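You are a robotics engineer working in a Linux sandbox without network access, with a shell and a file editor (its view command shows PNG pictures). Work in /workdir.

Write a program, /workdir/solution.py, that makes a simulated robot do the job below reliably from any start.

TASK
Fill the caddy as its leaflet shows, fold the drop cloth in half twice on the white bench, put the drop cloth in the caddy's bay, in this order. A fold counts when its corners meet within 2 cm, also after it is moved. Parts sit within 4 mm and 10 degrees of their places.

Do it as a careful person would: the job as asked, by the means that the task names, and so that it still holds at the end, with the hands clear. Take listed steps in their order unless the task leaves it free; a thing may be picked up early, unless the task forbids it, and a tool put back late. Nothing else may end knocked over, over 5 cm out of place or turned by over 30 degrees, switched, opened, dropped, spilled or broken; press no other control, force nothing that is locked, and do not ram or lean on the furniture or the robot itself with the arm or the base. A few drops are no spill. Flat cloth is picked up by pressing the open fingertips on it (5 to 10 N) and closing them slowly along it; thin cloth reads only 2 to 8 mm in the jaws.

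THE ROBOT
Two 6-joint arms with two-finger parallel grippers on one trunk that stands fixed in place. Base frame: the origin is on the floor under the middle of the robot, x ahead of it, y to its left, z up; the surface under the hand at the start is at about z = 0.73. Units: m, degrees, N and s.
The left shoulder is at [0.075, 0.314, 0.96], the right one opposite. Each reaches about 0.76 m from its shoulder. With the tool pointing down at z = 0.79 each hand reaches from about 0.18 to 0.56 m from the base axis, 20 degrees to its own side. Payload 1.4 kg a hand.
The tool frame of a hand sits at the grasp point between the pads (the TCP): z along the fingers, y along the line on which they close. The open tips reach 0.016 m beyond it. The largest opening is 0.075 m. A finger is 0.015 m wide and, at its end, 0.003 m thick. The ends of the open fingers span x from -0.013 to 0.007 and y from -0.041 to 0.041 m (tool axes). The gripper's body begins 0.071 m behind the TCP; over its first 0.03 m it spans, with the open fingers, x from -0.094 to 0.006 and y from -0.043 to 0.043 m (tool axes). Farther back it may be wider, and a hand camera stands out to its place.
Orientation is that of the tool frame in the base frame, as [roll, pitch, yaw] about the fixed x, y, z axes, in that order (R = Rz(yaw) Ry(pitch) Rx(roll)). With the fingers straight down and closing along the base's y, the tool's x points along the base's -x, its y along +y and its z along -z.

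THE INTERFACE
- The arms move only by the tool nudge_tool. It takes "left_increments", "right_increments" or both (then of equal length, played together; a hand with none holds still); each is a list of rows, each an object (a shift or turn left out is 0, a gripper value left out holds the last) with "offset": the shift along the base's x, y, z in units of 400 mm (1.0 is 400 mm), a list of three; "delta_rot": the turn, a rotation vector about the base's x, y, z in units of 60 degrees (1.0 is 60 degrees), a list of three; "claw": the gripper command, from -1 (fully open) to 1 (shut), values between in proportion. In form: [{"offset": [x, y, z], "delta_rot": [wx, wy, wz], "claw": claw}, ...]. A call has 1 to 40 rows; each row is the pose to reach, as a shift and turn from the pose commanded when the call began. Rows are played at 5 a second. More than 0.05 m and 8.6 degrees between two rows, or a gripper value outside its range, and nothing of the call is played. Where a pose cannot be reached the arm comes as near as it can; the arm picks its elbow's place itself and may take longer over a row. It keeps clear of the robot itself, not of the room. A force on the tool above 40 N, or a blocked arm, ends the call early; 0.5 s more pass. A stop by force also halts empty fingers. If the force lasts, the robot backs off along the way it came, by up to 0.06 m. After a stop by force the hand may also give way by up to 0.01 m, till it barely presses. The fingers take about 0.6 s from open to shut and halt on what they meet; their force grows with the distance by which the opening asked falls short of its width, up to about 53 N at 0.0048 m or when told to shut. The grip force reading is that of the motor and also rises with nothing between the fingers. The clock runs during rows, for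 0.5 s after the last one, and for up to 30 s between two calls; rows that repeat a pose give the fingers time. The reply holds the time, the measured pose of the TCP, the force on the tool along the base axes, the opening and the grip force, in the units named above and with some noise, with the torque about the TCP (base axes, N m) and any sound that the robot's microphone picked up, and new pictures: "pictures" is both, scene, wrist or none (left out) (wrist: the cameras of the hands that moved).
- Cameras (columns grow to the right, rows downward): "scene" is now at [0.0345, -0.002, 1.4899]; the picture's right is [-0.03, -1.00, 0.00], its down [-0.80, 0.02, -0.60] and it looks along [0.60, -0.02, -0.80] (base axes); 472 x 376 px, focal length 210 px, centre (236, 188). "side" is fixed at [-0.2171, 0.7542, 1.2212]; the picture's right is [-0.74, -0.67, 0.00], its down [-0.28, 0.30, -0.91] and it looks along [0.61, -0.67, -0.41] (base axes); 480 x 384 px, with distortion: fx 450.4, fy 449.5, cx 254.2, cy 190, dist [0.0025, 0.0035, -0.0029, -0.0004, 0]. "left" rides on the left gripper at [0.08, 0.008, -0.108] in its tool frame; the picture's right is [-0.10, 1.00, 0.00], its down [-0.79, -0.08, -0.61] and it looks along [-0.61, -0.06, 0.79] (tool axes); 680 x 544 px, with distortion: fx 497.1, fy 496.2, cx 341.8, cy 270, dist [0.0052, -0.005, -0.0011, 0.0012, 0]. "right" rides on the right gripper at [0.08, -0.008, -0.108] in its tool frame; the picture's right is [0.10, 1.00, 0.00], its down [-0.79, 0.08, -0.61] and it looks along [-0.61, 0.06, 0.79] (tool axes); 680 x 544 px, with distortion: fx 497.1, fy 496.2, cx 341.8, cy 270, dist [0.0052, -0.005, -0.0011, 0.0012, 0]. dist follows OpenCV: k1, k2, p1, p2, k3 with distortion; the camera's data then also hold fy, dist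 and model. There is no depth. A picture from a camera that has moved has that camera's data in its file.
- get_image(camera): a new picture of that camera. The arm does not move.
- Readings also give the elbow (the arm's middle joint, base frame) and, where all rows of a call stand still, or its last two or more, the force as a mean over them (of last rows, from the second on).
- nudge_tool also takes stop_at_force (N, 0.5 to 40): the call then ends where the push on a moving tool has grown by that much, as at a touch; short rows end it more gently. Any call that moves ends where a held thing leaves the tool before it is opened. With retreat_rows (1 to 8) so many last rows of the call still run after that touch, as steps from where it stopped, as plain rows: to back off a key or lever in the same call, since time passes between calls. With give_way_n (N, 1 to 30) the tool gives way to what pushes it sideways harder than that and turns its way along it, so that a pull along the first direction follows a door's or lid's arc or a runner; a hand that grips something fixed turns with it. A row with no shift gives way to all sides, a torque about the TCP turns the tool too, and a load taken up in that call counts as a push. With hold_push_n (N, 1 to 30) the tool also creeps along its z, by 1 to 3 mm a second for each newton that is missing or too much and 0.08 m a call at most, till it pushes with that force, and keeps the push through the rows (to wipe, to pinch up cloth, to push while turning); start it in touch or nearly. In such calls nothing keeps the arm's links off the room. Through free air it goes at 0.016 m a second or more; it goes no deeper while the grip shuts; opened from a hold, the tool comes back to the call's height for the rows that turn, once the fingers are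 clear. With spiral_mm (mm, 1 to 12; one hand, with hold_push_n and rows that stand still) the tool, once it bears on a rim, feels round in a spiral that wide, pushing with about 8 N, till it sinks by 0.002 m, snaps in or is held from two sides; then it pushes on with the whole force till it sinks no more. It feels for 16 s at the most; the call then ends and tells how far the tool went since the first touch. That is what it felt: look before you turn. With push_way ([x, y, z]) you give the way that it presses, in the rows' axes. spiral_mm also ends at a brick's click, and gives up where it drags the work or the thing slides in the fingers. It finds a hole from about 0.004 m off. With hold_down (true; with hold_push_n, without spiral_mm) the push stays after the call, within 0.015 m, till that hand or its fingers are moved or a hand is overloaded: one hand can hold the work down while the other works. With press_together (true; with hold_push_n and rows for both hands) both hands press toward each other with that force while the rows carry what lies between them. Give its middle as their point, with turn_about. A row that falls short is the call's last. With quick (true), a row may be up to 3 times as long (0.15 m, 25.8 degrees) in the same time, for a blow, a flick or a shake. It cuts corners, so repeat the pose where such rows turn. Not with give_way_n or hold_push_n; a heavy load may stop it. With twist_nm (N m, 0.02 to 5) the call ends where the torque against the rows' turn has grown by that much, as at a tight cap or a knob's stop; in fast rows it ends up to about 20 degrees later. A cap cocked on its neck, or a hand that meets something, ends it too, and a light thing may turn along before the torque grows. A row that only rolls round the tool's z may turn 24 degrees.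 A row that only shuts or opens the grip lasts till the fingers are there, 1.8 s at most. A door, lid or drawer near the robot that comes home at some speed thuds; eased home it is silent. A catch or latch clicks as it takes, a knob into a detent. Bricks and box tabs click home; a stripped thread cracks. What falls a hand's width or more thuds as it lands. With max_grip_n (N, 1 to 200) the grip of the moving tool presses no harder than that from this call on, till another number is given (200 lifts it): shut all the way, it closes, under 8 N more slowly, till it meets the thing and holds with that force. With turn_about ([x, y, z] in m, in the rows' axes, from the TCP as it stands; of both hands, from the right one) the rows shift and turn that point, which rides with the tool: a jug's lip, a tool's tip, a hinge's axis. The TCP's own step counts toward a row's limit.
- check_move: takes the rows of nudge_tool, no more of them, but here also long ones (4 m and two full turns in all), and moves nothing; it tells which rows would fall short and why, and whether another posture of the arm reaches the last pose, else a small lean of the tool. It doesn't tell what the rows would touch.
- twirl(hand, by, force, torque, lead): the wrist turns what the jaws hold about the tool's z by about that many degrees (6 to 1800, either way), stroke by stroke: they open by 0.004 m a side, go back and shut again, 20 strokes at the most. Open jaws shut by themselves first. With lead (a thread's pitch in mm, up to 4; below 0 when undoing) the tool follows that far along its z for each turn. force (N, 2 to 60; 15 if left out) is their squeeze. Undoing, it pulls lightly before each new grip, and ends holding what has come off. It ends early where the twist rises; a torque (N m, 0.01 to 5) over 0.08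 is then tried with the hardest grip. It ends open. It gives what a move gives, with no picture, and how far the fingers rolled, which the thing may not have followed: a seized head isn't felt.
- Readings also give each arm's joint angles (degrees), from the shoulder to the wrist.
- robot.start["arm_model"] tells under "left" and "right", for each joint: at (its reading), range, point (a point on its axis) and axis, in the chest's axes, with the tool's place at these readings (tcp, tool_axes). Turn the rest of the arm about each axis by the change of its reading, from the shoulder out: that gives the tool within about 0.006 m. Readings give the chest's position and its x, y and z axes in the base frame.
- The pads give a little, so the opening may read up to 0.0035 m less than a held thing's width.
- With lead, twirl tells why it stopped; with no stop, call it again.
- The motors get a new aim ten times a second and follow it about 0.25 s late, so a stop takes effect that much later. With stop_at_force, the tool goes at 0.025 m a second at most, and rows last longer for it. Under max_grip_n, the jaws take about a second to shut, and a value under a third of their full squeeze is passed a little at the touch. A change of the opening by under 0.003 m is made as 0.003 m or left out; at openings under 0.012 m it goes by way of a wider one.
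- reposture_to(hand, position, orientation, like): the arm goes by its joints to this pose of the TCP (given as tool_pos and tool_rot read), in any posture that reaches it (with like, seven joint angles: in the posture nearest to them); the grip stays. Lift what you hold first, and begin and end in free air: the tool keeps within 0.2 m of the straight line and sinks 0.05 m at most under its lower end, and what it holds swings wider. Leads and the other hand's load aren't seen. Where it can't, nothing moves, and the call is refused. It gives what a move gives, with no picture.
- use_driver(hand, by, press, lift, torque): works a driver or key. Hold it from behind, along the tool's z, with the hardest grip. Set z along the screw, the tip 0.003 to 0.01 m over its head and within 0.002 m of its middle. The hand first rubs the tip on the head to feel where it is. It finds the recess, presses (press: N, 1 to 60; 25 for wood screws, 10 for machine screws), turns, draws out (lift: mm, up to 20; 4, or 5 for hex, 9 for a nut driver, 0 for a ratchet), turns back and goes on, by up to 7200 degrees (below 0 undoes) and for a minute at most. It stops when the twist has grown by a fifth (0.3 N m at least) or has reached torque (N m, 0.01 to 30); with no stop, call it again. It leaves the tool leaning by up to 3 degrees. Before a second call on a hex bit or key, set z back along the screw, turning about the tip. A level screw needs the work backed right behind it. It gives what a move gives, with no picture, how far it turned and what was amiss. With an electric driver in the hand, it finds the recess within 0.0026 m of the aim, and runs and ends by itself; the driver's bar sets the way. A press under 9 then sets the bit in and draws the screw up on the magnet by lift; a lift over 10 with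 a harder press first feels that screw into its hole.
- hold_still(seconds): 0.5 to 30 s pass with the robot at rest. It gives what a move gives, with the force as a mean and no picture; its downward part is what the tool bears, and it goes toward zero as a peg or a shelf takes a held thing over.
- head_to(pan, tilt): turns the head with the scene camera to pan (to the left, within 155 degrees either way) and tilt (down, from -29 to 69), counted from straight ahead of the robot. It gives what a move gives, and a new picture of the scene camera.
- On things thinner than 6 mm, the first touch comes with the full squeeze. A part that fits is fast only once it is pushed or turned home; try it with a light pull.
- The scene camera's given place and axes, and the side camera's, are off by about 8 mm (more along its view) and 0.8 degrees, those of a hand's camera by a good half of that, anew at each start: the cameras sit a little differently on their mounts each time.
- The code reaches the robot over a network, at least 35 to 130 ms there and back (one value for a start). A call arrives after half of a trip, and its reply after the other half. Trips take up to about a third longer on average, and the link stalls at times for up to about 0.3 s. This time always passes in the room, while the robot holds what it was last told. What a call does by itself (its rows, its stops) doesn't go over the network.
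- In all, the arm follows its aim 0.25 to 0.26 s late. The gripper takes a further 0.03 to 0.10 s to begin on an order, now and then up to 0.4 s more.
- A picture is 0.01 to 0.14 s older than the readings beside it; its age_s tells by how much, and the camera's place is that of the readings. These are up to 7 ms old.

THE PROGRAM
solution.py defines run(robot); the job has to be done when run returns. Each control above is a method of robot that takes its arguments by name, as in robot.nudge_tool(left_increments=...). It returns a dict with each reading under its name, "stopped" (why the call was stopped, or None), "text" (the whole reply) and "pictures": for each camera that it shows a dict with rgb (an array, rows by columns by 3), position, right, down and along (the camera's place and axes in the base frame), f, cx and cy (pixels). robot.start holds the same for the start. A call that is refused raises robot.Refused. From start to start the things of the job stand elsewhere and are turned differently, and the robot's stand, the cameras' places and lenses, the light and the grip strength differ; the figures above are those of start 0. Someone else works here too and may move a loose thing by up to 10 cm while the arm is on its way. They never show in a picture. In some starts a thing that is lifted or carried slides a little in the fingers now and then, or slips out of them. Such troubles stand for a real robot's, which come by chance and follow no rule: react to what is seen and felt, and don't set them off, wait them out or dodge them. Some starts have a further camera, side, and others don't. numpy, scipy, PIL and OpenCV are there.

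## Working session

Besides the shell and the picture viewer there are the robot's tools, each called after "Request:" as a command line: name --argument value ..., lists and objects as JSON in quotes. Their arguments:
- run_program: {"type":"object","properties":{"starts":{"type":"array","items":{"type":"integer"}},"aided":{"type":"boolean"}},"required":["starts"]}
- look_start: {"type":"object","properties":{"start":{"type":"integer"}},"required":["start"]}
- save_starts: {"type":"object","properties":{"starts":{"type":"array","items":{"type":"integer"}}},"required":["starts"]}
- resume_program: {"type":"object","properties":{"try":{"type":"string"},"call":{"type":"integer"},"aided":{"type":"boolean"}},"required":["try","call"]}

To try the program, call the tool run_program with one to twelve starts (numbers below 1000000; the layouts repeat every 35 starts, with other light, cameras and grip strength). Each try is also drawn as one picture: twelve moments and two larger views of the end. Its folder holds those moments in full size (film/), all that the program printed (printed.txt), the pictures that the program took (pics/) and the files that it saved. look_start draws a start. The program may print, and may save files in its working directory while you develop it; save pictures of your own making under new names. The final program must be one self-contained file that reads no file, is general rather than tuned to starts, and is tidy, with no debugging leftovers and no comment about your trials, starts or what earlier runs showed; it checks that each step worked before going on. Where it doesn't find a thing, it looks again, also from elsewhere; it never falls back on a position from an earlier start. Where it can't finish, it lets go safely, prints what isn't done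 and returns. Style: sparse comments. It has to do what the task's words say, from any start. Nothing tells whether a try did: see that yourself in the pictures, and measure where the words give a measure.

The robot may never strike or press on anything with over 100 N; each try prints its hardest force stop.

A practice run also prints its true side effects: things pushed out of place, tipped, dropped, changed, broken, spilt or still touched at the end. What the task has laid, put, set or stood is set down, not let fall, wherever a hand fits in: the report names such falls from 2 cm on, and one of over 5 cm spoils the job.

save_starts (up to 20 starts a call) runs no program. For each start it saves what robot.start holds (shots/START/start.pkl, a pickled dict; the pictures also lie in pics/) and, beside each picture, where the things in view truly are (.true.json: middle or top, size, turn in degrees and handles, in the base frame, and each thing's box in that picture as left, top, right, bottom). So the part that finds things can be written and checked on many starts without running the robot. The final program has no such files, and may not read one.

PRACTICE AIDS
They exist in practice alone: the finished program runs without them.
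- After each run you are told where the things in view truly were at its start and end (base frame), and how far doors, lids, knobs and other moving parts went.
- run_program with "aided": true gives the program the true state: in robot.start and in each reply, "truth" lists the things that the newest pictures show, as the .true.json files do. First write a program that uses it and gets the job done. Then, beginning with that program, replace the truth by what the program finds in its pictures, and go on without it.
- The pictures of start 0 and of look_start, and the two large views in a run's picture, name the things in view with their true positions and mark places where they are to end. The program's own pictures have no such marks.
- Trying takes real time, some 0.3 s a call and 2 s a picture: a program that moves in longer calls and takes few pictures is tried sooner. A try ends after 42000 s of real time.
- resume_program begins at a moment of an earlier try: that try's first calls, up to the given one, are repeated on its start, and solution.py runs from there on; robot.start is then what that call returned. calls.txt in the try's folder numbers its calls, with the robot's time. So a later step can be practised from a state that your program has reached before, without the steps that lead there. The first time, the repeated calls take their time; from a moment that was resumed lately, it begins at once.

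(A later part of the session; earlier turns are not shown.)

```bash
cd /workdir && cat src/e_world.py src/f_hands.py src/h_grasp.py src/r_job.py
```

```text
# ----------------------------------------------------------- room to move

DEPTH = 0.018
WRIST_SPHERES = slice(10, 13)


class Part:
    """A paint pot (named by its colour) or a brush (numbered), maybe sunk in a hole."""

    def __init__(self, name, foot, axis=UP, sunk=0):
        self.name, self.foot, self.axis = name, np.array(foot, float), np.array(axis, float)
        self.is_pot, self.sunk = name in PAINTS, sunk
        self.radius, self.length = (0.015, 0.044) if self.is_pot else (0.007, 0.098)

    def __str__(self):
        return f'the {self.name} pot' if self.is_pot else f'brush {self.name + 1}'

    @property
    def upright(self):
        return self.axis[2] > 0.8

    @property
    def middle(self):
        return self.along(self.length / 2)

    def along(self, distance):
        return self.foot + np.multiply.outer(distance, self.axis)

    def moved(self, p, R):
        return Part(self.name, R @ self.foot + p, R @ self.axis, self.sunk)

    def seen_from(self, p, R):
        return Part(self.name, (self.foot - p) @ R, self.axis @ R, self.sunk)

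    def reversed(self):
        return Part(self.name, self.along(self.length), -self.axis)

    def levelled(self):
        """Exactly standing or lying, if it nearly is."""
        axis = unit(self.axis * ([0, 0, 1] if abs(self.axis[2]) > 0.99 else [1, 1, 0] if abs(self.axis[2]) < 0.1 else 1))
        return Part(self.name, self.middle - axis * self.length / 2, axis, self.sunk)

    def distance(self, points):
        return cylinder_distance(points - self.middle, self.axis, self.radius, self.length)

    def spheres(self):
        centres = self.along(np.linspace(self.radius, self.length - self.radius, int(self.length / self.radius)))
        return np.c_[centres, np.full(len(centres), 1.1 * self.radius)]


def outside(*excesses):
    return np.sqrt(sum(np.maximum(e, 0) ** 2 for e in excesses)) + np.minimum(reduce(np.maximum, excesses), 0)


def box_distance(points, low, high):
    return outside(*(np.maximum(a - x, x - b) for x, a, b in zip(np.moveaxis(points, -1, 0), low, high)))


def cylinder_distance(offsets, axis, radius, length):
    axial = offsets @ axis
    radial = np.sqrt(np.abs(np.einsum('...i,...i', offsets, offsets) - axial ** 2))
    return outside(radial - radius, np.abs(axial) - length / 2)


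@cache
def hand_spheres(width):
    """The hand as spheres (x, y, z, radius) in the tool frame."""
    spheres = [(80, 0, -108, 24), (45, 0, -125, 14), (-44, 0, -120, 34), (-44, 0, -165, 42)]
    spheres += [(x, y, -86, 17) for x in (-79, -55, -31, -8) for y in (-42, -14, 14, 42)]
    for z, front, thick in ((15, -5, 3), (8, -10, 4.5), (0, -17, 5.5), (-8, -24, 7), (-17, -32, 9), (-28, -42, 14),
                            (-40, -53, 19), (-52, -66, 24), (-64, -82, 24)):
        pad = [(x, 0) for x in np.linspace(front, 6.5, 2 + int(-front / 11))]
        back = [(6.5, thick), (front / 2, 0.7 * thick), (front, 0.3 * thick)]
        spheres += [(x, side * (500 * width + y), z, 0.5) for x, y in pad + back for side in (1, -1)]
    return np.array(spheres) / 1000


def placed(spheres, p, R):
    return spheres[:, :3] @ R.mT + p[..., None, :]


class World:
    """What is known about the bench."""

    def __init__(self, caddy, board, sheet, arms=()):
        self.arms = arms
        self.caddy, self.board, self.sheet = self.landmarks = caddy, board, sheet
        self.parts = {i: self.brush_at_home(i) for i in range(3)}
        self.done = set()

    def brush_at_home(self, i):
        return Part(i, self.board.world([0.052 * (i - 1), 0.105, Board.TOP]), sunk=DEPTH)

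    def seat(self, name):
        """The part as it is to sit in the caddy."""
        return Part(name, self.caddy.world([*Caddy.HOLES[name][:2], Caddy.FLOOR]), sunk=DEPTH)

    def regions(self, points):
        """Which points lie over the bench, the cloth, the board and the caddy."""
        sheet, board, caddy = (mark.local(points)[..., :2] for mark in (self.sheet, self.board, self.caddy))
        bench = (np.abs(points[..., 0] - self.sheet.place[0]) < 0.27) & (np.abs(points[..., 1] + 0.1) < 0.7)
        return bench, *((np.abs(at) < half).all(-1) for at, half in ((sheet, Sheet.HALF), (board, (0.075, 0.145)), (caddy, (0.105, 0.188))))

    def floor(self, points):
        bench, sheet, board, caddy = self.regions(points)
        block = caddy & (self.caddy.local(points)[..., 1] < -0.078)
        return BENCH + np.select([block, caddy, board, sheet, bench], [Caddy.TOP, Caddy.FLOOR, Board.TOP, 0.001, 0], np.nan)

    def albedo(self, points):
        """The colour of the ground as a multiple of the bench's."""
        bench, sheet, board, caddy = (region[..., None] for region in self.regions(points))
        bench = bench & (points[..., 1:2] < self.board.place[1] + 0.15)
        return np.select([caddy, board, sheet, bench], np.array(
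            [(0.8, 0.69, 0.53), (0.77, 0.63, 0.44), (1.22, 1.19, 1.11), (1, 1, 1)]), np.nan)

    def distance(self, points, skip=()):
        """From points to the nearest thing other than the bench top; exact up to some centimetres."""
        def near(centre, radius):
            return box_distance(centre, low, high) < radius + 0.07

        flat = points.reshape(-1, 3).T.copy()
        low, high = flat.min(1, initial=9), flat.max(1, initial=-9)
        sheet = self.sheet.local(points)
        gaps = [np.maximum(0.82 * (Sheet.HALF[0] + 0.02 + 0.7 * sheet[..., 2] - sheet[..., 0]), np.abs(sheet[..., 1] + 0.03) - 0.27)]
        if near(self.caddy.frame[0], 0.215):
            at = self.caddy.local(points)
            gaps += [np.maximum(box_distance(at, (-0.105, -0.078, -1), (0.105, 0.188, Caddy.RIM)),
                                -box_distance(at, (-0.1, -0.073, Caddy.FLOOR), (0.1, 0.183, 1))),
                     box_distance(at, (-0.105, -0.188, -1), (0.105, -0.078, Caddy.TOP))]
        if near(self.board.frame[0], 0.165):
            at = self.board.local(points)
            gaps += [box_distance(at, (-0.075, -0.145, -1), (0.075, 0.145, Board.TOP)),
                     box_distance(at, (-0.067, 0.09, -1), (0.067, 0.12, 0.03))]
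        gaps += [part.distance(points) for name, part in self.parts.items() if name not in skip and near(part.middle, 0.03)]
        return reduce(np.minimum, gaps)

    def clearance(self, spheres, p, R, skip=()):
        points = placed(spheres, p, R)
        return (np.minimum(self.distance(points, skip), points[..., 2] - BENCH + 0.004) - spheres[:, 3]).min(-1)


def arm_spheres(posture, width):
    """Centres and radii of spheres that cover an arm, for one or many postures."""
    p, R, (_, shoulder, elbow, knuckle, wrist, _), axes = posture
    knob = elbow + 0.06 * unit(np.cross(knuckle - elbow, axes[2]))
    links = [(a + t * (b - a), r) for a, b, r in ((shoulder, elbow, 0.04), (knob, knuckle, 0.035)) for t in (0.2, 0.4, 0.6, 0.8)]
    links += [(elbow, 0.075), (knob, 0.048), (knuckle, 0.045), (wrist, 0.04), (wrist + 0.06 * axes[4], 0.038)]
    hand = hand_spheres(width)
    hand = hand[(hand[:, 3] > 0.01) | (np.arange(len(hand)) % 7 == 0)]
    centres = np.concatenate([np.stack([centre for centre, _ in links], -2), placed(hand, p, R)], -2)
    return centres, np.r_[[r for _, r in links], hand[:, 3]]


def arms_gap(postures, width):
    """Room between the arms: the lesser of the true one and the one that the robot reckons with."""
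    gaps = []
    for true in (0, 1):
        (a, ra), (b, rb) = (arm_spheres(arm.chain(q) if true else forward(arm.base, q), width) for arm, q in postures.items())
        squares = (a * a).sum(-1)[..., None] + (b * b).sum(-1)[..., None, :] - 2 * a @ b.mT
        gaps.append((np.sqrt(np.abs(squares)) - ra[:, None] - rb).min((-1, -2)))
    return np.minimum(*gaps)


def trunk_clearance(arm, spheres, p, R):
    """Distance to the robot's own trunk: the lesser of the true one and the one that the robot reckons with."""
    points = np.array([placed(spheres, p, R) + 0.004 * EAST, placed(spheres, *forward(arm.base, arm.joints(p, R))[:2])])
    plate = box_distance(points, (-1, -0.405, 0.79), (0.167, 0.405, 0.86))
    shoulder = cylinder_distance(points - arm.base - 1.05 * UP, UP, 0.09, 0.4)
    return (np.minimum(plate, shoulder) - spheres[:, 3]).min((0, -1)) - arm.shyness


class Worker(Body):
    """Moves about the bench and looks at it."""

    def __init__(self, robot):
        super().__init__(robot)
        self.world = None

    def picture(self, arm):
        """What the arm's camera shows now."""
        pictures = self.reply.get('pictures') or {}
        if arm.name not in pictures:
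            pictures = self.robot.get_image(camera=arm.name)['pictures']
        return View(pictures[arm.name], arm).hide_gripper()

    def look_round(self, pan, tilt):
        return View(self.call('head_to', pan=pan, tilt=tilt)['pictures']['scene'])

    def parking(self, arm):
        out = radians(72) * arm.side
        return at_height(arm.base + 0.33 * level(out), 0.98), hand_frame(out, 0.1)

    def route(self, arm, pose, load=None, start=None):
        """The lowest joint path to the pose that keeps clear of everything."""
        spheres = hand_spheres(max(arm.opening, arm.width))
        spheres = spheres if load is None else np.vstack([spheres, load.spheres()])
        skip = () if load is None else (load.name,)
        start = arm.q if start is None else start
        ends = arm.pose(start), pose
        best = -1, None
        for z in np.arange(min(ends[0][0][2], pose[0][2]), 1.02, 0.025):
            over = [arm.raised(p, R, z) for p, R in ends]
            try:
                rise = arm.line(over[:1], start)
                across = arm.arc(over[1], rise[-1])
                path = np.vstack([rise, across, arm.line([pose], across[-1])])
            except Trouble:
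                continue
            p, R = arm.pose(path)
            wanted = np.minimum(0.02, 0.25 * np.minimum(norm(p - p[0], axis=1), norm(p - p[-1], axis=1)))
            margins = self.world.clearance(spheres, p, R, skip) - wanted, 4 * (trunk_clearance(arm, spheres, p, R) - 0.4 * wanted)
            margin = min(m.min() - min(0, m[0], m[-1]) for m in margins)
            best = max(best, (margin, path), key=lambda option: option[0])
            if margin >= -0.001:
                break
        if best[0] < -0.015:
            raise Trouble(f'no free way for the {arm.name} hand')
        return best[1]

    def detour(self, arm, pose, other):
        """A joint path to the pose that also keeps clear of the other arm."""
        best = -1, None
        for back in (0, 0.09, 0.18, 0.24):
            via = pose[0] + back * (0.3 * UP - level(bearing(pose[0] - arm.base))), pose[1]
            if trunk_clearance(arm, hand_spheres(OPEN), *via) < 0.012:
                via = pose[0] + back * (0.3 * UP + arm.side * NORTH), pose[1]
            with suppress(Trouble):
                path = self.route(arm, via)
                path = np.vstack([path, arm.line([pose], path[-1])])
                best = max(best, (arms_gap({arm: path, other: other.q}, 0.05).min(), path), key=lambda option: option[0])
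            if best[0] > 0.018:
                break
        log('   GAPS sidle %.3f back %.2f' % (best[0], back))  #D
        if best[0] < 0.005:
            raise Trouble(f'the {other.name} arm is in the way')
        return best[1]

    def travel(self, goals, load=None, speed=1.0, stay=False, **options):
        """An idle arm makes way, unless it holds something or is to stay."""
        paths = {arm: self.route(arm, pose, load) for arm, pose in goals.items()}
        for idle in set(self.arms) - set(goals):
            if stay or idle.opening == 0:
                paths = {arm: self.detour(arm, pose, idle) for arm, pose in goals.items()}
            elif arms_gap({**paths, idle: idle.q}, OPEN).min() < 0.06:
                self.move({idle: self.route(idle, self.parking(idle))})
        self.move(paths, speed, **options)
        for arm, (p, _) in goals.items():
            if norm(arm.pose()[0] - p) > 0.03:
                raise Blocked(f'the {arm.name} hand was stopped on its way')

    def park(self, *arms):
        away = {arm: self.parking(arm) for arm in arms if norm(arm.pose()[0] - self.parking(arm)[0]) > 0.05}
        if away:
            self.travel(away)

    def viewpoint(self, arm, target, distance, swing, pitch, lowest=0.9, row=130):
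        """The usable pose nearest to one that shows target in that row, swing degrees off the arm's direction."""
        swings, pitches, distances = (a.ravel() for a in np.meshgrid(
            np.arange(-60, 61, 15), np.arange(-25, 46, 10), np.arange(-0.09, 0.16, 0.03)))
        R = hand_frame(bearing(target - arm.base) + radians(swing + swings), radians(pitches))
        ray = R @ arm.eye[1] @ unit(np.array([0, (row - 270) / 497, 1]))
        p = target - ray * (distance + distances)[:, None] - R @ arm.eye[0]
        cost = np.abs(swings) / 30 + np.abs(pitches - pitch) / 20 + np.abs(distances) / 0.05
        cost += 100 * ((arm.slack(p, R) < 0.08) | (p[:, 2] < lowest) | (trunk_clearance(arm, hand_spheres(OPEN), p, R) < 0.02))
        cost += 100 * (self.world.clearance(hand_spheres(OPEN), p, R) < 0.03) + 100 * (np.abs(bearing(p - arm.base)) > 1.6)
        best = cost.argmin()
        return (p[best], R[best]) if cost[best] < 100 else None

    def overview(self):
        """Rough places of caddy, board and cloth from the head camera."""
        self.move({arm: arm.arc(self.parking(arm)) for arm in self.arms}, openings={arm: OPEN for arm in self.arms})
        for pan, tilt in ((0, 56), (-12, 50), (12, 62)):
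            view = self.look_round(pan, tilt)
            found = [find_landmark(Caddy([0.47, -0.35, 0]), view, radians(np.arange(0, 360, 6))),
                     find_landmark(Board([0.42, 0.28, 0]), view, radians(np.arange(-180, 0, 6))),
                     find_landmark(Sheet([0.45, 0.05, 0]), view, radians(np.arange(-24, 25, 4)))]
            if min(share for _, share in found) > 0.35:
                return World(*(mark for mark, _ in found), self.arms)
        raise Trouble('caddy, board and cloth were not all found')

    def look_down(self):
        """Pictures of the landmarks from high up and from many sides, with the postures."""
        world = self.world
        holes, board, sheet = world.caddy.world([0, -0.12, 0.02]), world.board.frame[0], world.sheet
        wishes = {self.left: [(board + [-0.06, 0, 0], 0.42, 0, -15), (board + [-0.14, 0.02, 0], 0.36, 10, -25),
                              (board + [0.03, 0.03, 0], 0.36, 50, -5), (board + [0.17, 0.02, 0], 0.36, 0, -15),
                              (board + [0.13, 0, 0], 0.32, -50, 5), (board + [0.1, -0.03, 0], 0.3, 30, 25),
                              (sheet.world([0.08, 0.05, 0]), 0.34, 0, 25), (sheet.world([-0.13, 0.12, 0]), 0.33, -30, 5)],
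                  self.right: [(holes, 0.36, 0, -5), (holes, 0.26, -45, 5), (holes, 0.22, 0, 35), (holes, 0.24, 45, 15),
                               (sheet.world([-0.1, -0.08, 0]), 0.33, 20, 5), (sheet.world([0.1, -0.08, 0]), 0.32, -20, 25),
                               (holes, 0.2, 15, -15), (world.caddy.frame[0], 0.36, -15, 15)]}
        shots = {arm: [] for arm in self.arms}
        for pair in zip(*wishes.values()):
            goals = {arm: self.viewpoint(arm, *wish) or self.parking(arm) for arm, wish in zip(wishes, pair)}
            if goals[self.left][0][1] - goals[self.right][0][1] < 0.25:
                goals[self.right] = self.parking(self.right)
            self.move({arm: arm.arc(pose) for arm, pose in goals.items()}, rest=1, pictures='wrist')
            for arm in goals:
                shots[arm].append((self.reply['pictures'][arm.name], arm.q))
        return shots

    def look_across(self):
        """Low pictures from where each arm reaches over to the other's side."""
        world, views = self.world, []
        for arm, mark in ((self.right, world.board), (self.left, world.caddy)):
            for x, y, pitch, swing in ((0.3, 0.02, 0.4, 0.4), (0.35, 0.08, 0.6, 0)):
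                p = np.array([x, 0.5 * world.sheet.place[1] - 0.02 - y * arm.side, 0.875])
                heading = bearing(p - arm.base)
                heading += np.clip(wrap(bearing(mark.frame[0] - p) - heading), -swing, swing)
                with suppress(Trouble):
                    self.travel({arm: (p, hand_frame(heading, pitch))}, rest=1, pictures='wrist')
                    views.append(self.picture(arm))
        return views

    def refine(self, sightings, views):
        """Adjust all to these sightings, and then to ever closer ones in the views."""
        world = self.world
        for scale in (20, 6, 2):
            adjust(sightings, self.arms, world.landmarks, scale)
        for reach in (5, 3, 2):
            sightings = [s for view in views for s in sight(view, world.landmarks, reach)]
            adjust(sightings, self.arms, world.landmarks, reach / 4)
        world.parts = {i: world.brush_at_home(i) for i in range(3)}
        return sightings

    def survey(self):
        """Calibrate both arms on the landmarks. Gives the left hand's pictures from above."""
        world, views, sightings = self.world, [], []
        for (arm, shots), mark in zip(self.look_down().items(), (world.board, world.caddy)):
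            if not calibrate_eye(arm, [picture for picture, _ in shots]):
                raise Trouble(f'the {arm.name} camera does not show its fingers')
            own = [View(picture, arm, q).hide_gripper() for picture, q in shots]
            if calibrate_arm(arm, own, mark) < 150:
                raise Trouble(f'the {arm.name} camera does not show its landmark')
            sheet = sweep(world.sheet, own, 0.04, 0.004, radians(np.arange(-4, 5)), 4)[0][1]
            sightings += [s for view in own for s in sight(view, [mark])]
            sightings += [(view, world.sheet, *rest) for view in own for _, _, *rest in sight(view, [sheet], 5)]
            views += own
        sightings = self.refine(sightings, views)
        low = [view for view in self.look_across() if lock_on(view, world.landmarks, 35)]
        log('low views', len(low))  #D
        self.refine(sightings + [s for view in low for s in sight(view, world.landmarks)], views + low)
        return [view for view in views if view.arm is self.left]


# -------------------------------------------------------------------- grasps

SPINS = radians(np.arange(0, 360, 10))


def grips(part):
    """Ways to hold the part, each as the part in the tool frame."""
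    ways = []
    for pitch in np.arange(-60, 61, 5) if part.upright else np.arange(-180, 180, 7.5):
        axis = hand_frame(0, radians(pitch)).T @ UP
        spots = ((0.036, 0.002), (0.039, 0.006)) if part.is_pot else ((0.046, 0.003), (0.055, 0.003), (0.066, 0.003))
        if not part.upright:
            spots = ((0.022, 0.003), (0.022, 0.009), (0.034, 0.006)) if part.is_pot else ((0.05, 0.009), (0.066, 0.009))
        ways += [Part(part.name, depth * UP - height * axis, axis) for height, depth in spots]
    return ways


def pitch_of(held):
    return np.arctan2(-held.axis[0], -held.axis[2])


def holding(held, target, spins, lift=0):
    """Tool poses that put the held part on the target, or above it, turned about its axis."""
    side = NORTH if abs(target.axis[2]) > 0.7 else UP
    R = frame_along(target.axis, side) @ about(UP, spins) @ frame_along(held.axis, NORTH).T
    return target.foot - R @ held.foot + lift * UP, R


def stand_off(p, R):
    """From where the open hand looks at a part and goes to grasp it."""
    return p + R @ [0.01, 0, -0.055], R


def lifted(p, R, sunk):
    """Where the hand takes a part first: straight out of a hole, and out from under the trunk."""
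    return p + (0.022 + sunk) * UP + (not sunk) * 0.045 * np.maximum(-R[..., :1, 2], 0) * EAST, R


def comfort(world, arm, helds, target, gap):
    """For each grip and spin how well the arm can work at the target; negative if it cannot."""
    p, R = (np.array(a) for a in zip(*(holding(held, target, SPINS) for held in helds)))
    away = stand_off(p, R)[0]
    stations = np.array([p, lifted(p, R, target.sunk)[0], away, (p + away) / 2])
    q = arm.joints(stations, R)
    stretch = 1 / np.maximum(sin(np.minimum(q[..., 2].min(0) + 1.33, pi / 2)), 0.1)
    room = np.minimum(0.1 * (margins(q).min((0, -1)) - 0.04), 0.012)
    room[(R[..., 2, 2] > -0.45) | (np.abs(bearing(p - arm.base)) > 1.9) | (stretch > 2.6)] = -1
    spheres, astray = hand_spheres(2 * (target.radius + gap)), ramp(-arm.side * target.foot[1], 0.1, 0.35)
    for at in stations:
        ok = room > 0
        room[ok] = np.minimum(room[ok], world.clearance(spheres, at[ok], R[ok], (target.name,)) - 0.002 - 0.008 * astray)
    for at in [*stations, *(at + rise * UP for at in stations[1:3] for rise in (0.04, 0.08))]:
        ok = room > 0
        room[ok] = np.minimum(room[ok], trunk_clearance(arm, spheres, at[ok], R[ok]) - 0.004)
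    askew = np.abs(wrap(bearing(np.cross(R[..., 1], UP)) - bearing(p - arm.base)))
    worth = room + 0.032 - 0.006 * (1 + R[..., 2, 2]) - 0.002 * askew - 0.008 * stretch - 0.016 * astray
    for at, axes in arm.failures:
        worth -= 0.02 * ((norm(p - at, axis=-1) < 0.025) & (norm(R - axes, axis=(-1, -2)) < 0.5))
    return np.where(room > 0, np.maximum(worth, 0.001), -1)


def resting_places(world, part, wish, count, axis=UP):
    """Free and flat places near the wished one, off the cloth if that can be."""
    spots = at_height(wish, 0) + grid(0.26, 0.0125)
    around = world.floor(spots[:, None] + (part.radius + 0.015 if axis[2] else part.length / 2 + 0.01) * level(np.arange(8) * pi / 4))
    spots[:, 2] = around[:, 0]
    free = world.distance(spots + 0.055 * UP, (part.name,))
    _, cloth, _, caddy = world.regions(spots)
    usable = (np.ptp(around, axis=1) < 0.0005) & (np.abs(world.sheet.local(spots)[:, 0] + 0.035) < 0.135) & ~caddy & (free > 0.035)
    cost = norm((spots - wish)[:, :2], axis=1) - 2 * np.minimum(free, 0.055) + cloth * (0.15 if part.is_pot else 0.3)
    cost[~usable] = np.inf
    for _ in range(count):
        if cost.min() < np.inf:
            spot = spots[cost.argmin()]
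            cost[norm(spots - spot, axis=1) < 0.04] = np.inf
            yield Part(part.name, spot if axis[2] else spot + part.radius * UP - axis * part.length / 2, axis)


class Move(NamedTuple):
    worth: float
    arm: Arm
    held: Part
    target: Part
    spin: float


def outlook(world, arm, held, p, R):
    """How well the hand camera sees the held part's foot and the other holes from poses at a seat; 0 to 1."""
    eye, axes = arm.eye
    holes = np.array([world.seat(name).along(DEPTH) for name in Caddy.HOLES])
    x, y, z = np.moveaxis(((holes - p[:, None] - 0.025 * UP) @ R - eye) @ axes, -1, 0)
    shown = (np.abs(x) < 0.6 * z) & (y > -0.47 * z) & (y < 0.5 * np.abs(x) - 0.13 * z) & (np.abs(x) > 0.012)
    _, y, z = (held.foot - eye) @ axes
    return ramp(y / z, -0.48, -0.33) * (0.5 + 0.5 * ramp(shown.sum(-1), 0, 3)) * (0.5 + 0.5 * ramp(pitch_of(held), 0.1, 0.2))


def move_to(world, arm, ways, target):
    """The best way to put a part on the target, or None; ways holds grips and how good each is to take."""
    moves = []
    for (held, take), puts in zip(ways, comfort(world, arm, [held for held, _ in ways], target, 0.004 if target.sunk else 0.007)
                                  if ways else ()):
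        if puts.max() > 0:
            worths = (take + puts + 2 * np.minimum(take, puts)) / 4 - 0.005 * ramp(pitch_of(held), 0.4, 0.1)
            if target.sunk:
                worths -= 0.012 * (1 - outlook(world, arm, held, *holding(held, target, SPINS)))
            moves.append(Move(worths.max(), arm, held, target, SPINS[worths.argmax()]))
    return max(moves, key=lambda move: move.worth, default=None)


def best_move(world, part, picks, stages=range(4)):
    """Where a part had best go next: its seat, between the arms, upright near one arm, or lying another way."""
    places = {1: lambda arm: resting_places(world, part, np.array([0.33, 0, 0]), 14),
              2: lambda arm: resting_places(world, part, arm.base + 0.3 * level(-0.6 * arm.side), 6),
              3: lambda arm: (place for way in (0, 0.8, -0.8, 1.6, 2.4) for place in resting_places(
                  world, part, arm.base + 0.35 * level(-0.7 * arm.side), 3, level(way * arm.side)))}
    options = []
    for stage in stages:
        for arm, ways in picks.items():
            if not stage:
                move = move_to(world, arm, [way for way in ways if abs(pitch_of(way[0]) - 0.35) < 0.55 + 0.15 * (len(ways) == 1)],
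                               world.seat(part.name))
                options += [move._replace(worth=move.worth - 0.012 * (arm.side > 0))] if move else []
                continue
            for target in places[stage](arm) if ways else ():
                if norm(target.middle - part.middle) > 0.04 or target.axis @ part.axis < 0.8 or len(ways) == 1:
                    move = move_to(world, arm, ways, target)
                    then = move and (move if stage == 2 else plan_move(world, target, range(stage)))
                    if then:
                        options.append(move._replace(worth=min(move.worth, then.worth) - 0.006))
                        if move.worth > 0.024:
                            break
        best = max(options, key=lambda move: move.worth, default=None)
        if best and (stage or best.worth > 0.026):
            break
    return best


def plan_move(world, part, stages=range(4)):
    helds = grips(part)
    picks = {arm: [way for way in zip(helds, comfort(world, arm, helds, part, 0.006).max(1)) if way[1] > 0] for arm in world.arms}
    return best_move(world, part, picks, stages)


# ------------------------------------------------------------------ the job

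class Helper(Folder):
    def get_bearings(self):
        for last in (False, False, True):
            try:
                self.world = self.overview()
                return self.find_pots(self.survey())
            except Trouble:
                if last:
                    raise

    def work(self, todo):
        """Do the job, striking each step off the list once it is seen to be done."""
        self.get_bearings()
        self.fill()
        todo.pop(0)
        half = self.fold_once(self.find_sheet())
        todo.pop(0)
        quarter = self.fold_again(half)
        todo.pop(0)
        self.take_corners(quarter)
        self.stow()
        todo.pop(0)

    def retire(self):
        """Lower whatever the hands still hold till it rests, let go, and take the hands away."""
        sinking = holding = [arm for arm in self.arms if arm.opening == 0]
        while sinking := {arm: arm.pose() for arm in sinking if present(arm)[0][2] > BENCH + 0.025}:
            with suppress(Trouble):
                self.move({arm: arm.line([(p - 0.018 * UP, R)]) for arm, (p, R) in sinking.items()}, 0.25, free=False)
            sinking = [arm for arm, (p, _) in sinking.items() if p[2] - arm.pose()[0][2] > 0.005]
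        for arm in holding:
            with suppress(Trouble):
                self.release([arm], 0 * UP, arm.width + 0.016)
        for arm in self.arms if self.world else ():
            with suppress(Trouble):
                self.park(arm)


def run(robot):
    helper = Helper(robot)
    todo = ['filling the caddy', 'the first fold', 'the second fold', "laying the cloth in the caddy's bay"]
    try:
        helper.work(todo)
    except (Trouble, robot.Refused) as trouble:
        print(f'Not done: {", ".join(todo)}; {trouble}.')
    with suppress(robot.Refused):
        helper.retire()
```

```bash
cd /workdir && cat src/p_cloth.py src/q_fold.py
```

```text
# ------------------------------------------------------ hands for the cloth

TIP = np.array([0.001, 0, 0.0145])


def attitude(heading, lean, towards=None):
    """A hand's heading, and the level vector by which its fingers lean."""
    heading = np.asarray(heading)
    return np.concatenate([heading[..., None], lean * level(heading if towards is None else towards)[..., :2]], -1)


def attitude_of(R):
    lean = np.arccos(-R[2, 2]) * unit(R[:2, 2])
    return np.r_[bearing(-turn([-lean[1], lean[0], 0]) @ R[:, 0]), lean]


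def tip_pose(tips, attitudes):
    """Tool poses whose fingertips rest on these points."""
    heading, x, y = np.moveaxis(attitudes, -1, 0)
    R = turn(np.stack([y, -x, 0 * x], -1)) @ hand_frame(heading, 0)
    return tips - R @ TIP + UP * 0.0055 * np.abs(R[..., 2, :1]), R


def unwound(arm, point, heading):
    """The heading, within half a turn of the arm's direction to the point."""
    outward = bearing(point - arm.base)
    return outward + wrap(heading - outward)


def present(arm):
    """Where the fingertips are, and the hand's attitude."""
    p, R = arm.pose()
    heading, *lean = attitude_of(R)
    return p + R @ TIP, np.r_[unwound(arm, p, heading), lean]


def shortfalls(world, arm, pose, width):
    """By how much the joints' play and the room round hand and wrist fall short of what is wanted, in metres."""
    q, spheres = arm.joints(*pose), hand_spheres(width)
    spheres = spheres[spheres[:, 2] < -0.01]
    centres, radii = arm_spheres(arm.chain(q), width)
    return [*(0.1 * (0.16 - margins(q))).T, 0.016 - trunk_clearance(arm, spheres, *pose), 0.018 - world.clearance(spheres, *pose),
            0.012 - (world.distance(centres[:, WRIST_SPHERES]) - radii[WRIST_SPHERES]).min(-1)]


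def fit_attitudes(world, tips, wishes, weights, width, even=()):
    """Hand poses along the ways of the fingertips, with attitudes as near to the wishes as reach and room allow.

    The arms in even keep both fingertips at one height. Also gives the worst shortfall.
    """
    arms, wish = list(tips), np.array(list(wishes.values()))

    def judge(x):
        changes = (x - 10).reshape(wish.shape)
        poses = {arm: tip_pose(np.array(tips[arm]), attitudes) for arm, attitudes in zip(arms, wish + changes)}
        lacks = [lack for arm in arms for lack in shortfalls(world, arm, poses[arm], width)]
        postures = {arm: arm.q for arm in world.arms if arm.opening == 0} | {arm: arm.joints(*poses[arm]) for arm in arms}
        if len(postures) > 1:
            lacks.append(0.025 - arms_gap(postures, width))
        return changes, poses, np.maximum(lacks, 0)

    def residuals(x):
        changes, poses, lacks = judge(x)
        slopes = [30 * poses[arm][1][:, 2, 1] for arm in even]
        bends = 2 * np.diff(changes, axis=1, prepend=changes[:, :1])
        return np.vstack([150 * lacks, *slopes, *(changes * weights).mT, *bends.mT]).T.ravel()

    # The unknowns are kept away from zero because the solver's steps are relative.
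    x, count = np.full(wish.size, 10.0), wish.shape[1]
    near = np.eye(count) + np.eye(count, k=-1)
    pattern = np.tile(np.kron(near, np.ones((len(residuals(x)) // count, 3))), len(arms))
    fits = []
    for nudges in np.random.default_rng(0).uniform(-0.1, 0.1, (5, len(arms), 1, 3)) * np.arange(5)[:, None, None, None]:
        fits.append(least_squares(residuals, x + np.repeat(nudges, count, 1).ravel(), jac_sparsity=pattern,
                                  bounds=(8.9, 11.1), diff_step=1e-3, max_nfev=40, ftol=1e-3))
        changes, poses, lacks = judge(min(fits, key=lambda fit: fit.cost).x)
        if lacks.max() < 0.004:
            break
    log('   GAPS %.3f' % lacks.max(), np.unravel_index(lacks.argmax(), lacks.shape) if lacks.max() > .004 else '', ' | '.join(' '.join('%d/%d' % (np.degrees(d[0]), np.degrees(norm(d[1:]))) for d in (c[-1:] if count < 5 else c[[3, 6, 9, -1]])) for c in changes))  #D
    return poses, lacks.max()


class Sites:
    """Many places on the bench, to be rated as places for the cloth."""

    def __init__(self, world, xs, ys, yaws):
        self.world = world
        self.x, self.y, self.yaw = (a.ravel() for a in np.meshgrid(xs, ys, radians(yaws)))

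    def at(self, along, across, height=0):
        return np.c_[self.x, self.y, 0 * self.x + BENCH + height] + along * level(self.yaw) + across * level(self.yaw + pi / 2)

    def clutter(self, along, across):
        """How much there is in the way of cloth that lies between these bounds."""
        ground = np.array([self.at(x, y) for x in np.linspace(*along, 9) for y in np.linspace(*across, 9)])
        _, _, board, caddy = self.world.regions(ground)
        return (6 * board.mean(0) + 20 * caddy.mean(0) + 150 * np.maximum(0, 0.012 - self.world.distance(ground + 0.03 * UP).min(0))
                + 100 * np.maximum(0, self.world.sheet.place[0] - 0.225 - ground[..., 0].min(0)))

    def strain(self, arm, spot, heading, lean, towards, width, twists=(0,), leans=(0,)):
        """How much a hand lacks of reach and room; at a price it may twist, and lean outwards. Angles in degrees."""
        tips, costs = self.at(*spot), []
        wish = attitude(self.yaw + radians(heading), radians(lean), self.yaw + radians(towards))
        for twist, more in product(twists, leans):
            pose = tip_pose(tips, wish + attitude(0 * self.yaw + radians(twist), radians(more), bearing(tips - arm.base)))
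            costs.append(100 * np.maximum(np.max(shortfalls(self.world, arm, pose, width), 0), 0) + (abs(twist) + more) / 30)
        return np.min(costs, 0)

    def off_board(self, along, across):
        """By how much a rectangle's sides come too near to the board."""
        sides = self.world.board.local(np.array([self.at(x, y) for x in np.linspace(*along, 9) for y in across]))
        return np.maximum(0, 0.01 - box_distance(sides, (-0.075, -0.145, -1), (0.075, 0.145, 1)).min(0))

    def best(self, cost):
        i = cost.argmin()
        log('   GAPS SITE %.3f %.3f %.0f cost %.2f' % (self.x[i], self.y[i], np.degrees(self.yaw[i]), cost[i]))  #D
        return self.x[i], self.y[i], self.yaw[i]


def first_site(world, left, right):
    """Where the cloth is to lie after the first fold: aslant between caddy and board, handy for both arms."""
    sites = Sites(world, np.arange(0.33, 0.43, 0.015), np.arange(0.04, 0.22, 0.01), np.arange(-75, -44, 5))
    sides, give = (-0.15, 0.15), ((0, 15, 30), (0, 15, 30, 45))
    cost = 2 * sites.clutter((-0.03, 0.2), sides) + 200 * sites.off_board((0, 0.2), sides) + 60 * sites.off_board((-0.04, 0), sides)
    cost += sites.strain(left, (-0.035, 0.129, 0.18), -90, 20, -40, 0, *give) + sites.strain(left, (0.185, 0.129, 0.009), -90, 10, -90, 0, *give)
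    cost += sites.strain(right, (-0.035, -0.129, 0.18), 90, 23, 140, 0) + sites.strain(right, (0.185, -0.129, 0.009), 90, 20, 120, 0)
    cost += sites.strain(left, (0.017, 0, 0.002), 0, 27, 0, 0.04) + sites.strain(right, (0.178, 0, 0.003), 180, 20, 180, 0.04, leans=(0, 15))
    return Half(sites.best(cost + np.abs(sites.yaw - radians(-50)) + 5 * np.abs(sites.x - 0.345)))


def second_site(world, right):
    """Where the cloth is to lie after the second fold, so that the right hand gets at its crease and its corners."""
    sites = Sites(world, np.arange(0.31, 0.38, 0.015), np.arange(-0.105, 0.12, 0.015), np.arange(-45, 1, 7.5))
    cost = sites.clutter((-0.01, 0.21), (-0.05, 0.155))
    cost += np.min([sites.strain(right, (0.168, 0.128, 0.009), heading, lean, 60, 0) + lean / 40 + (180 - heading) / 60
                    for heading in (165, 145, 125) for lean in (0, 15, 30, 40)], 0)
    cost += np.maximum(sites.strain(right, (0.03, 0.02, 0.016), 35, 42, 35, 0.07), sites.strain(right, (0, 0, 0.04), 35, 42, 35, 0.07))
    return Quarter(sites.best(cost + 2 * np.abs(sites.yaw - radians(-10)) + 10 * np.abs(sites.x - 0.34) + 10 * np.maximum(0, -0.05 - sites.y)))


# -------------------------------------------------------- folding the cloth

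EMPTY, TWO_LAYERS, FOUR_LAYERS = 0.0008, 0.0025, 0.0038


class Folder(Filler):
    """Folds the cloth by lifting its middle and draping it, and carries it by its corners."""

    def plan(self, tips, wishes, weights, width, even=()):
        poses, lack = fit_attitudes(self.world, tips, wishes, weights, width, even)
        if lack > 0.016:
            raise Trouble('the hands have no room at the cloth')
        return poses

    def stance(self, wishes, firmness, width, even=()):
        """A pose for each hand's wish of fingertips and attitude."""
        tips = {arm: [tip + 0.03 * UP * (arm in even), tip] for arm, (tip, _) in wishes.items()}
        poses = self.plan(tips, {arm: [wish] * 2 for arm, (_, wish) in wishes.items()}, np.array(firmness), width, even)
        return {arm: (p[1], R[1]) for arm, (p, R) in poses.items()}

    def locate(self, guess, reach, spots, height, lean=0.0):
        """The cloth near where it is expected. Each hand looks from over its spot along its heading, if need be from elsewhere."""
        for higher, swing in ((0, 0), (0.05, 0.4), (0.05, -0.4)):
            wishes = {arm: (spot + (height + higher) * UP, attitude(heading + swing, lean)) for arm, (spot, heading) in spots.items()}
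            with suppress(Trouble):
                goals = self.stance(wishes, 1, OPEN)
                self.travel(goals, openings=dict.fromkeys(goals, OPEN), rest=2, pictures='wrist')
                found, share = fit_landmark(guess, [self.picture(arm) for arm in goals], reach)
                report(self, 'located', found, share)  #D
                if share > 0.4:
                    return found
        raise Trouble('the cloth does not lie as it should')

    def bear_down(self, arms, force, **options):
        return self.send({arm: list(np.linspace(arm.aim, arm.pushing(-force * UP), 4)[1:]) for arm in arms}, max_grip_n=200, **options)

    def lift_fingers(self, poses):
        self.send({arm: list(np.linspace(arm.aim, arm.q + arm.lag[:, 0], 3)) for arm in poses})
        self.move({arm: arm.line([arm.raised(p, R, p[2] + 0.008)]) for arm, (p, R) in poses.items()}, 0.25, rest=1)

    def press_on(self, arm, pose, cloth, spot, force):
        """Press the open fingertips on the cloth, again and again till the picture shows them on the spot."""
        p, R = pose
        for attempt in range(7):
            self.reach({arm: arm.raised(p, R, p[2] + 0.007)}, 0.001, speed=0.25)
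            self.move({arm: arm.line([(p - 0.004 * UP, R)])}, 0.15, free=False)
            self.bear_down([arm], force, pictures='wrist')
            seen = fingertips_on(cloth, self.picture(arm), spot[2])
            report(self, 'set', arm, cloth, seen, spot)  #D
            error = at_height(cloth.world(seen) - cloth.world(spot), 0) if seen is not None else 0 * UP
            if attempt == 6 or abs(error @ R[:, 1]) < 0.001 + 0.0002 * attempt and norm(error) < 0.0028 + 0.0003 * attempt:
                return p, R
            self.lift_fingers({arm: (p, R)})
            p = p - (0.8 if attempt < 1 else 0.5) * error

    def set_fingers(self, cloth, pinches, force):
        """Each hand in turn comes to press where its pinch is to be."""
        poses = self.stance({arm: (cloth.world(spot), attitude(cloth.place[2] + heading, radians(lean)))
                             for arm, (spot, heading, lean, _) in pinches.items()}, [3, 1, 1], 0.04, list(pinches))
        for arm, (p, R) in poses.items():
            self.travel({arm: arm.raised(p, R, p[2] + 0.04)}, stay=True, openings={arm: pinches[arm][-1]})
        self.reach({arm: arm.raised(p, R, p[2] + 0.016) for arm, (p, R) in poses.items()}, tries=1)
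        return {arm: self.press_on(arm, pose, cloth, pinches[arm][0], force) for arm, pose in poses.items()}

    def pinch(self, poses, force):
        """Close the pressing fingertips along the cloth and lift it a little; a hand that stays empty presses harder."""
        openings = {arm: arm.opening for arm in poses}
        for _ in range(3):
            for _ in range(3):
                widest = max(arm.width for arm in poses)
                if self.grip(dict.fromkeys(poses, 0), max(2, round(widest / 0.007))) or max(arm.width for arm in poses) < 0.004:
                    break
                self.bear_down(poses, force, openings={arm: arm.width for arm in poses})
            note(self, 'closed', *poses)  #D
            self.lift_fingers(poses)
            report(self, 'pinched')  #D
            poses, force = {arm: pose for arm, pose in poses.items() if arm.width < EMPTY}, force + 2
            if not poses:
                return
            self.grip({arm: openings[arm] + 0.003 for arm in poses}, 4)
            self.move({arm: arm.line([(p - 0.004 * UP, R)]) for arm, (p, R) in poses.items()}, 0.15, free=False)
            self.bear_down(poses, force)
        raise Trouble('the fingers get no hold of the cloth')

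    def carry(self, poses, stages):
        """Lead the hands through the poses, in stages that each end at a pose and have a speed."""
        first = 1
        for last, speed in stages:
            for _ in range(3):
                arrived = self.move({arm: arm.line(list(zip(p, R))[first:last + 1]) for arm, (p, R) in poses.items()}, speed, rest=2)
                if min(arm.width for arm in poses) < EMPTY:
                    raise Trouble('the cloth has slipped from the fingers')
                if arrived:
                    break
                first += min(last - first, 1 + sum(norm(p[first:last + 1] - arm.pose()[0], axis=1) for arm, (p, _) in poses.items()).argmin())
            report(self, 'carried', last, poses)  #D
            if max(norm(arm.pose()[0] - p[last]) for arm, (p, _) in poses.items()) > 0.03:
                raise Blocked('the hands were stopped with the cloth')
            first = last + 1

    def drape(self, hang, goal, way, spin, drag, twist=0.0):
        """Lift the cloth till it hangs, turn it, and lay it down along way so that the hands end at goal.

        Rolling the hands against each other by twist as the cloth touches down shifts its layers sideways.
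        """
        starts = {arm: present(arm) for arm in self.arms}
        middle = np.mean([tip for tip, _ in starts.values()], 0)
        begin, top = goal - (hang + drag + 0.02) * way, BENCH + hang + 0.024
        bent, end = at_height(begin + 0.04 * way, top - 0.042), at_height(goal, BENCH + 0.009)
        centres = [at_height(middle, z) for z in (middle[2], BENCH + 0.25 * hang, BENCH + 0.65 * hang)]
        centres += [*np.linspace(at_height(middle, top), at_height(begin, top), 4), at_height(begin, top - 0.012), *np.linspace(bent, end, 5)]
        turns = spin * np.clip((np.arange(13) - 3) / 3, 0, 1)
        trailing, twists = np.interp(range(13), (8, 12), (0, radians(35))), np.interp(range(13), (2, 6, 8, 12), (0, twist, twist, 0))
        tips, wishes = {}, {}
        for arm, (tip, (heading, *lean)) in starts.items():
            tips[arm] = centres + about(UP, turns) @ at_height(tip - middle, 0) + np.outer(twists, 0.008 * arm.side * UP)
            leans = about(UP, turns) @ [*lean, 0] - np.outer(trailing - arm.side * twists, way)
            wishes[arm] = np.c_[heading + turns, leans[:, :2]]
        weights = np.array([(10, 10, 10)] + [(0.8, 0.4, 0.4)] * 5 + [(1.2, 0.8, 0.8)] * 3 + [(0.8, 0.4, 0.4)] * 4)
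        self.carry(self.plan(tips, wishes, weights, 0), ((3, 0.5), (6, 0.5), (8, 0.25), (12, 0.4)))

    def release(self, arms, aside, opening=0.024):
        """Open the fingers and draw them out of the cloth."""
        self.grip(dict.fromkeys(arms, opening), 2)
        paths = {}
        for arm in arms:
            p, R = arm.pose()
            out = p - 0.025 * R[:, 2] + 0.012 * aside
            paths[arm] = arm.line([arm.raised(out, R, out[2] + height) for height in (0.001, 0.05)])
        self.move(paths, 0.4)

    def find_sheet(self):
        self.park(*self.arms)
        sheet = follow_landmark(self.world.sheet, self.look_round(0, 56), radians(np.arange(-24, 25, 4)))
        spots = {arm: (sheet.world([0, 0.135 * arm.side, 0]), sheet.place[2] - arm.side * pi / 2) for arm in self.arms}
        return self.locate(sheet, 0.05, spots, 0.2)

    def fold_once(self, sheet):
        """Gives the folded cloth as it lies."""
        site = first_site(self.world, *self.arms)
        yaw, way = site.place[2], level(site.place[2])
        pinches = {arm: ((0, (Sheet.HALF[1] - 0.018) * arm.side, 0.001), -arm.side * pi / 2, 15, 0.042) for arm in self.arms}
        self.pinch(self.set_fingers(sheet, pinches, 6), 6)
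        self.drape(0.1855, site.world([0.185, 0, 0]), way, yaw - sheet.place[2], 0.03, radians(11))
        self.release(self.arms, way)
        self.park(self.right)
        return self.locate(site, 0.06, {self.left: (site.world([-0.02, 0, 0]), yaw)}, 0.17)

    def fold_again(self, half):
        """The left hand keeps hold of the new crease. Gives the folded cloth as it lies."""
        site = second_site(self.world, self.right)
        yaw, way = site.place[2], level(site.place[2] + pi / 2)
        left, right = self.arms
        pinches = {right: ((0.178, -0.0005, 0.003), pi, 26, 0.043), left: ((0.018, -0.0003, 0.002), 0, 27, 0.0405)}
        self.pinch(self.set_fingers(half, pinches, 9), 9)
        if left.width < TWO_LAYERS:
            raise Trouble('the fingers hold only the upper layer of the cloth')
        self.drape(0.128, site.world([0.0915, 0.135, 0]), way, yaw - half.place[2], 0.025)
        self.release([right], way)
        self.rest_crease(way)
        return self.locate(site, 0.025, {self.right: (site.world([-0.025, -0.035, 0]), yaw + 0.7)}, 0.1, 0.3)

    def rest_crease(self, way):
        """Let the folded cloth lie by itself for a moment, and take the loop of its crease again."""
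        left, (p, R) = self.left, self.left.pose()
        astride = p + 0.003 * way + (0.018 * abs(R[2, 1]) - 0.004) * UP, R
        self.grip({left: 0.014}, 2)
        self.move({left: left.line([astride])}, 0.15, {left: 0.036}, free=False)
        self.move({left: left.line([(astride[0] - 0.02 * R[:, 2], R)])}, 0.25, rest=6)
        report(self, 'bench')  #D
        self.reach({left: astride}, tries=1, speed=0.2, rest=1)
        self.grip({left: 0.018}, 3)
        self.reach({left: (p, R)}, tries=1, speed=0.15)
        self.grip({left: 0}, 4)
        report(self, 'again')  #D

    def take_corners(self, quarter):
        """The left hand raises the crease till the corners stand up as a flap, and the right takes them by their faces."""
        left, right = self.arms
        corner, (crease, held) = quarter.world([0.004, 0.008, 0]), present(left)
        edge = unit(at_height(crease - 0.012 * level(quarter.place[2]) - corner, 0))
        slant = radians(50)
        heading = bearing(edge) - slant
        base = level(heading)
        length, inset = (crease - corner) @ edge + 0.003, (crease - corner) @ np.cross(edge, UP)
        top = corner + (length * cos(slant) + inset * sin(slant)) * base + (length * sin(slant) - inset * cos(slant) + 0.008) * UP
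        spot = corner + 0.034 * base + 0.017 * UP
        poses = self.stance({right: (spot, attitude(heading, radians(45))), left: (top, attitude(heading - 0.3, radians(25), heading + pi))},
                            [[[2]], [[0.6]]], 0.07)
        p, R = poses[right]
        self.travel({right: tip_pose(spot - 0.05 * base + 0.06 * UP, attitude_of(R) - np.r_[0, 0.25 * base[:2]])})
        rising = [tip_pose(crease + t * (top - crease), held + t * wrap(attitude_of(poses[left][1]) - held)) for t in (0.25, 0.5, 0.75, 1)]
        self.move({left: left.line(rising)}, 0.4)
        self.reach({left: rising[-1]}, tries=1)
        self.reach({right: (p - 0.032 * base + 0.02 * UP, R)}, tries=1)
        for deeper in (0, 0.008, 0.016):
            self.reach({right: (p + deeper * base, R)}, tries=2, speed=0.3, openings={right: OPEN})
            self.grip({right: 0}, 6)
            self.send({right: [right.aim] * 2}, {right: 0})
            report(self, 'corners', deeper)  #D
            if right.width > FOUR_LAYERS:
                break
            self.grip({right: OPEN}, 4)
        else:
            raise Trouble('the fingers do not get all corners of the cloth')
        self.move({left: left.line(rising[-2::-1])}, 0.5)
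        self.release([left], edge)
        self.park(left)

    def laying(self, goal):
        """The way on which the right hand hangs the cloth and lays it down at goal, and how awkward that is."""
        tip, (heading, *lean) = present(self.right)
        inward = goal.frame[1] @ unit(np.array([0.18, 0.115, 0]))
        end = goal.world([0.02, 0.033, goal.floor + 0.011])
        begin, hanging = end + 0.182 * inward, BENCH + goal.floor + 0.207
        top = hanging + (0.09 if goal.floor else 0.035)
        over = at_height(tip + 0.07 * unit(np.r_[lean, 0]), top)
        tips = [*np.linspace(tip, over, 4), *np.linspace(over, at_height(begin, top), 4)[1:]]
        tips += [at_height(begin + t * (end - begin), hanging + drop * (end[2] - hanging))
                 for t, drop in ((0, 0), (0.2, 0.15), (0.5, 0.45), (0.8, 0.78), (1, 1))]
        last = unwound(self.right, end, bearing(inward) + pi / 2)
        keys = [np.r_[heading, lean], np.r_[heading, np.multiply(lean, 0.3)], attitude(last, 0.4, bearing(inward)), attitude(last, 0.8, bearing(inward))]
        wishes = np.stack([np.interp(range(12), (0, 3, 6, 8, 11), np.repeat(column, (1, 1, 2, 1))) for column in np.transpose(keys)], 1)
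        weights = np.array([(10, 10, 10)] + [(1, 0.4, 0.4)] * 10 + [(1.5, 1, 1)])
        poses, lack = fit_attitudes(self.world, {self.right: tips}, {self.right: wishes}, weights, 0.01)
        change = wrap(attitude_of(poses[self.right][1][-1]) - wishes[-1])
        return 100 * lack + abs(change[0]) + norm(change[1:]), poses, goal

    def lay(self, *goals):
        """Lay the cloth down at the handiest of the goals, and give that."""
        cost, poses, goal = min((self.laying(goal) for goal in goals), key=lambda option: option[0])
        log('   GAPS cost %.2f' % cost)  #D
        if cost > 3.5:
            raise Trouble('the hand has no room to lay the cloth down')
        self.carry(poses, ((3, 0.5), (7, 0.5), (11, 0.35)))
        return goal

    def stow(self):
        self.refind_caddy()
        caddy = self.world.caddy
        goal = self.lay(*(Quarter([*caddy.world([0.065 * side, 0.055 - 0.09 * side, 0])[:2], caddy.place[2] + side * pi / 2], Caddy.FLOOR)
                          for side in (1, -1)))
        self.release([self.right], 0 * UP, 0.016)
        report(self, 'bay')  #D
        middle = goal.world([0.09, 0.065, 0])
        heading = bearing(middle - self.right.base)
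        return self.locate(goal, 0.04, {self.right: (middle - 0.08 * level(heading), heading)}, 0.2)
```

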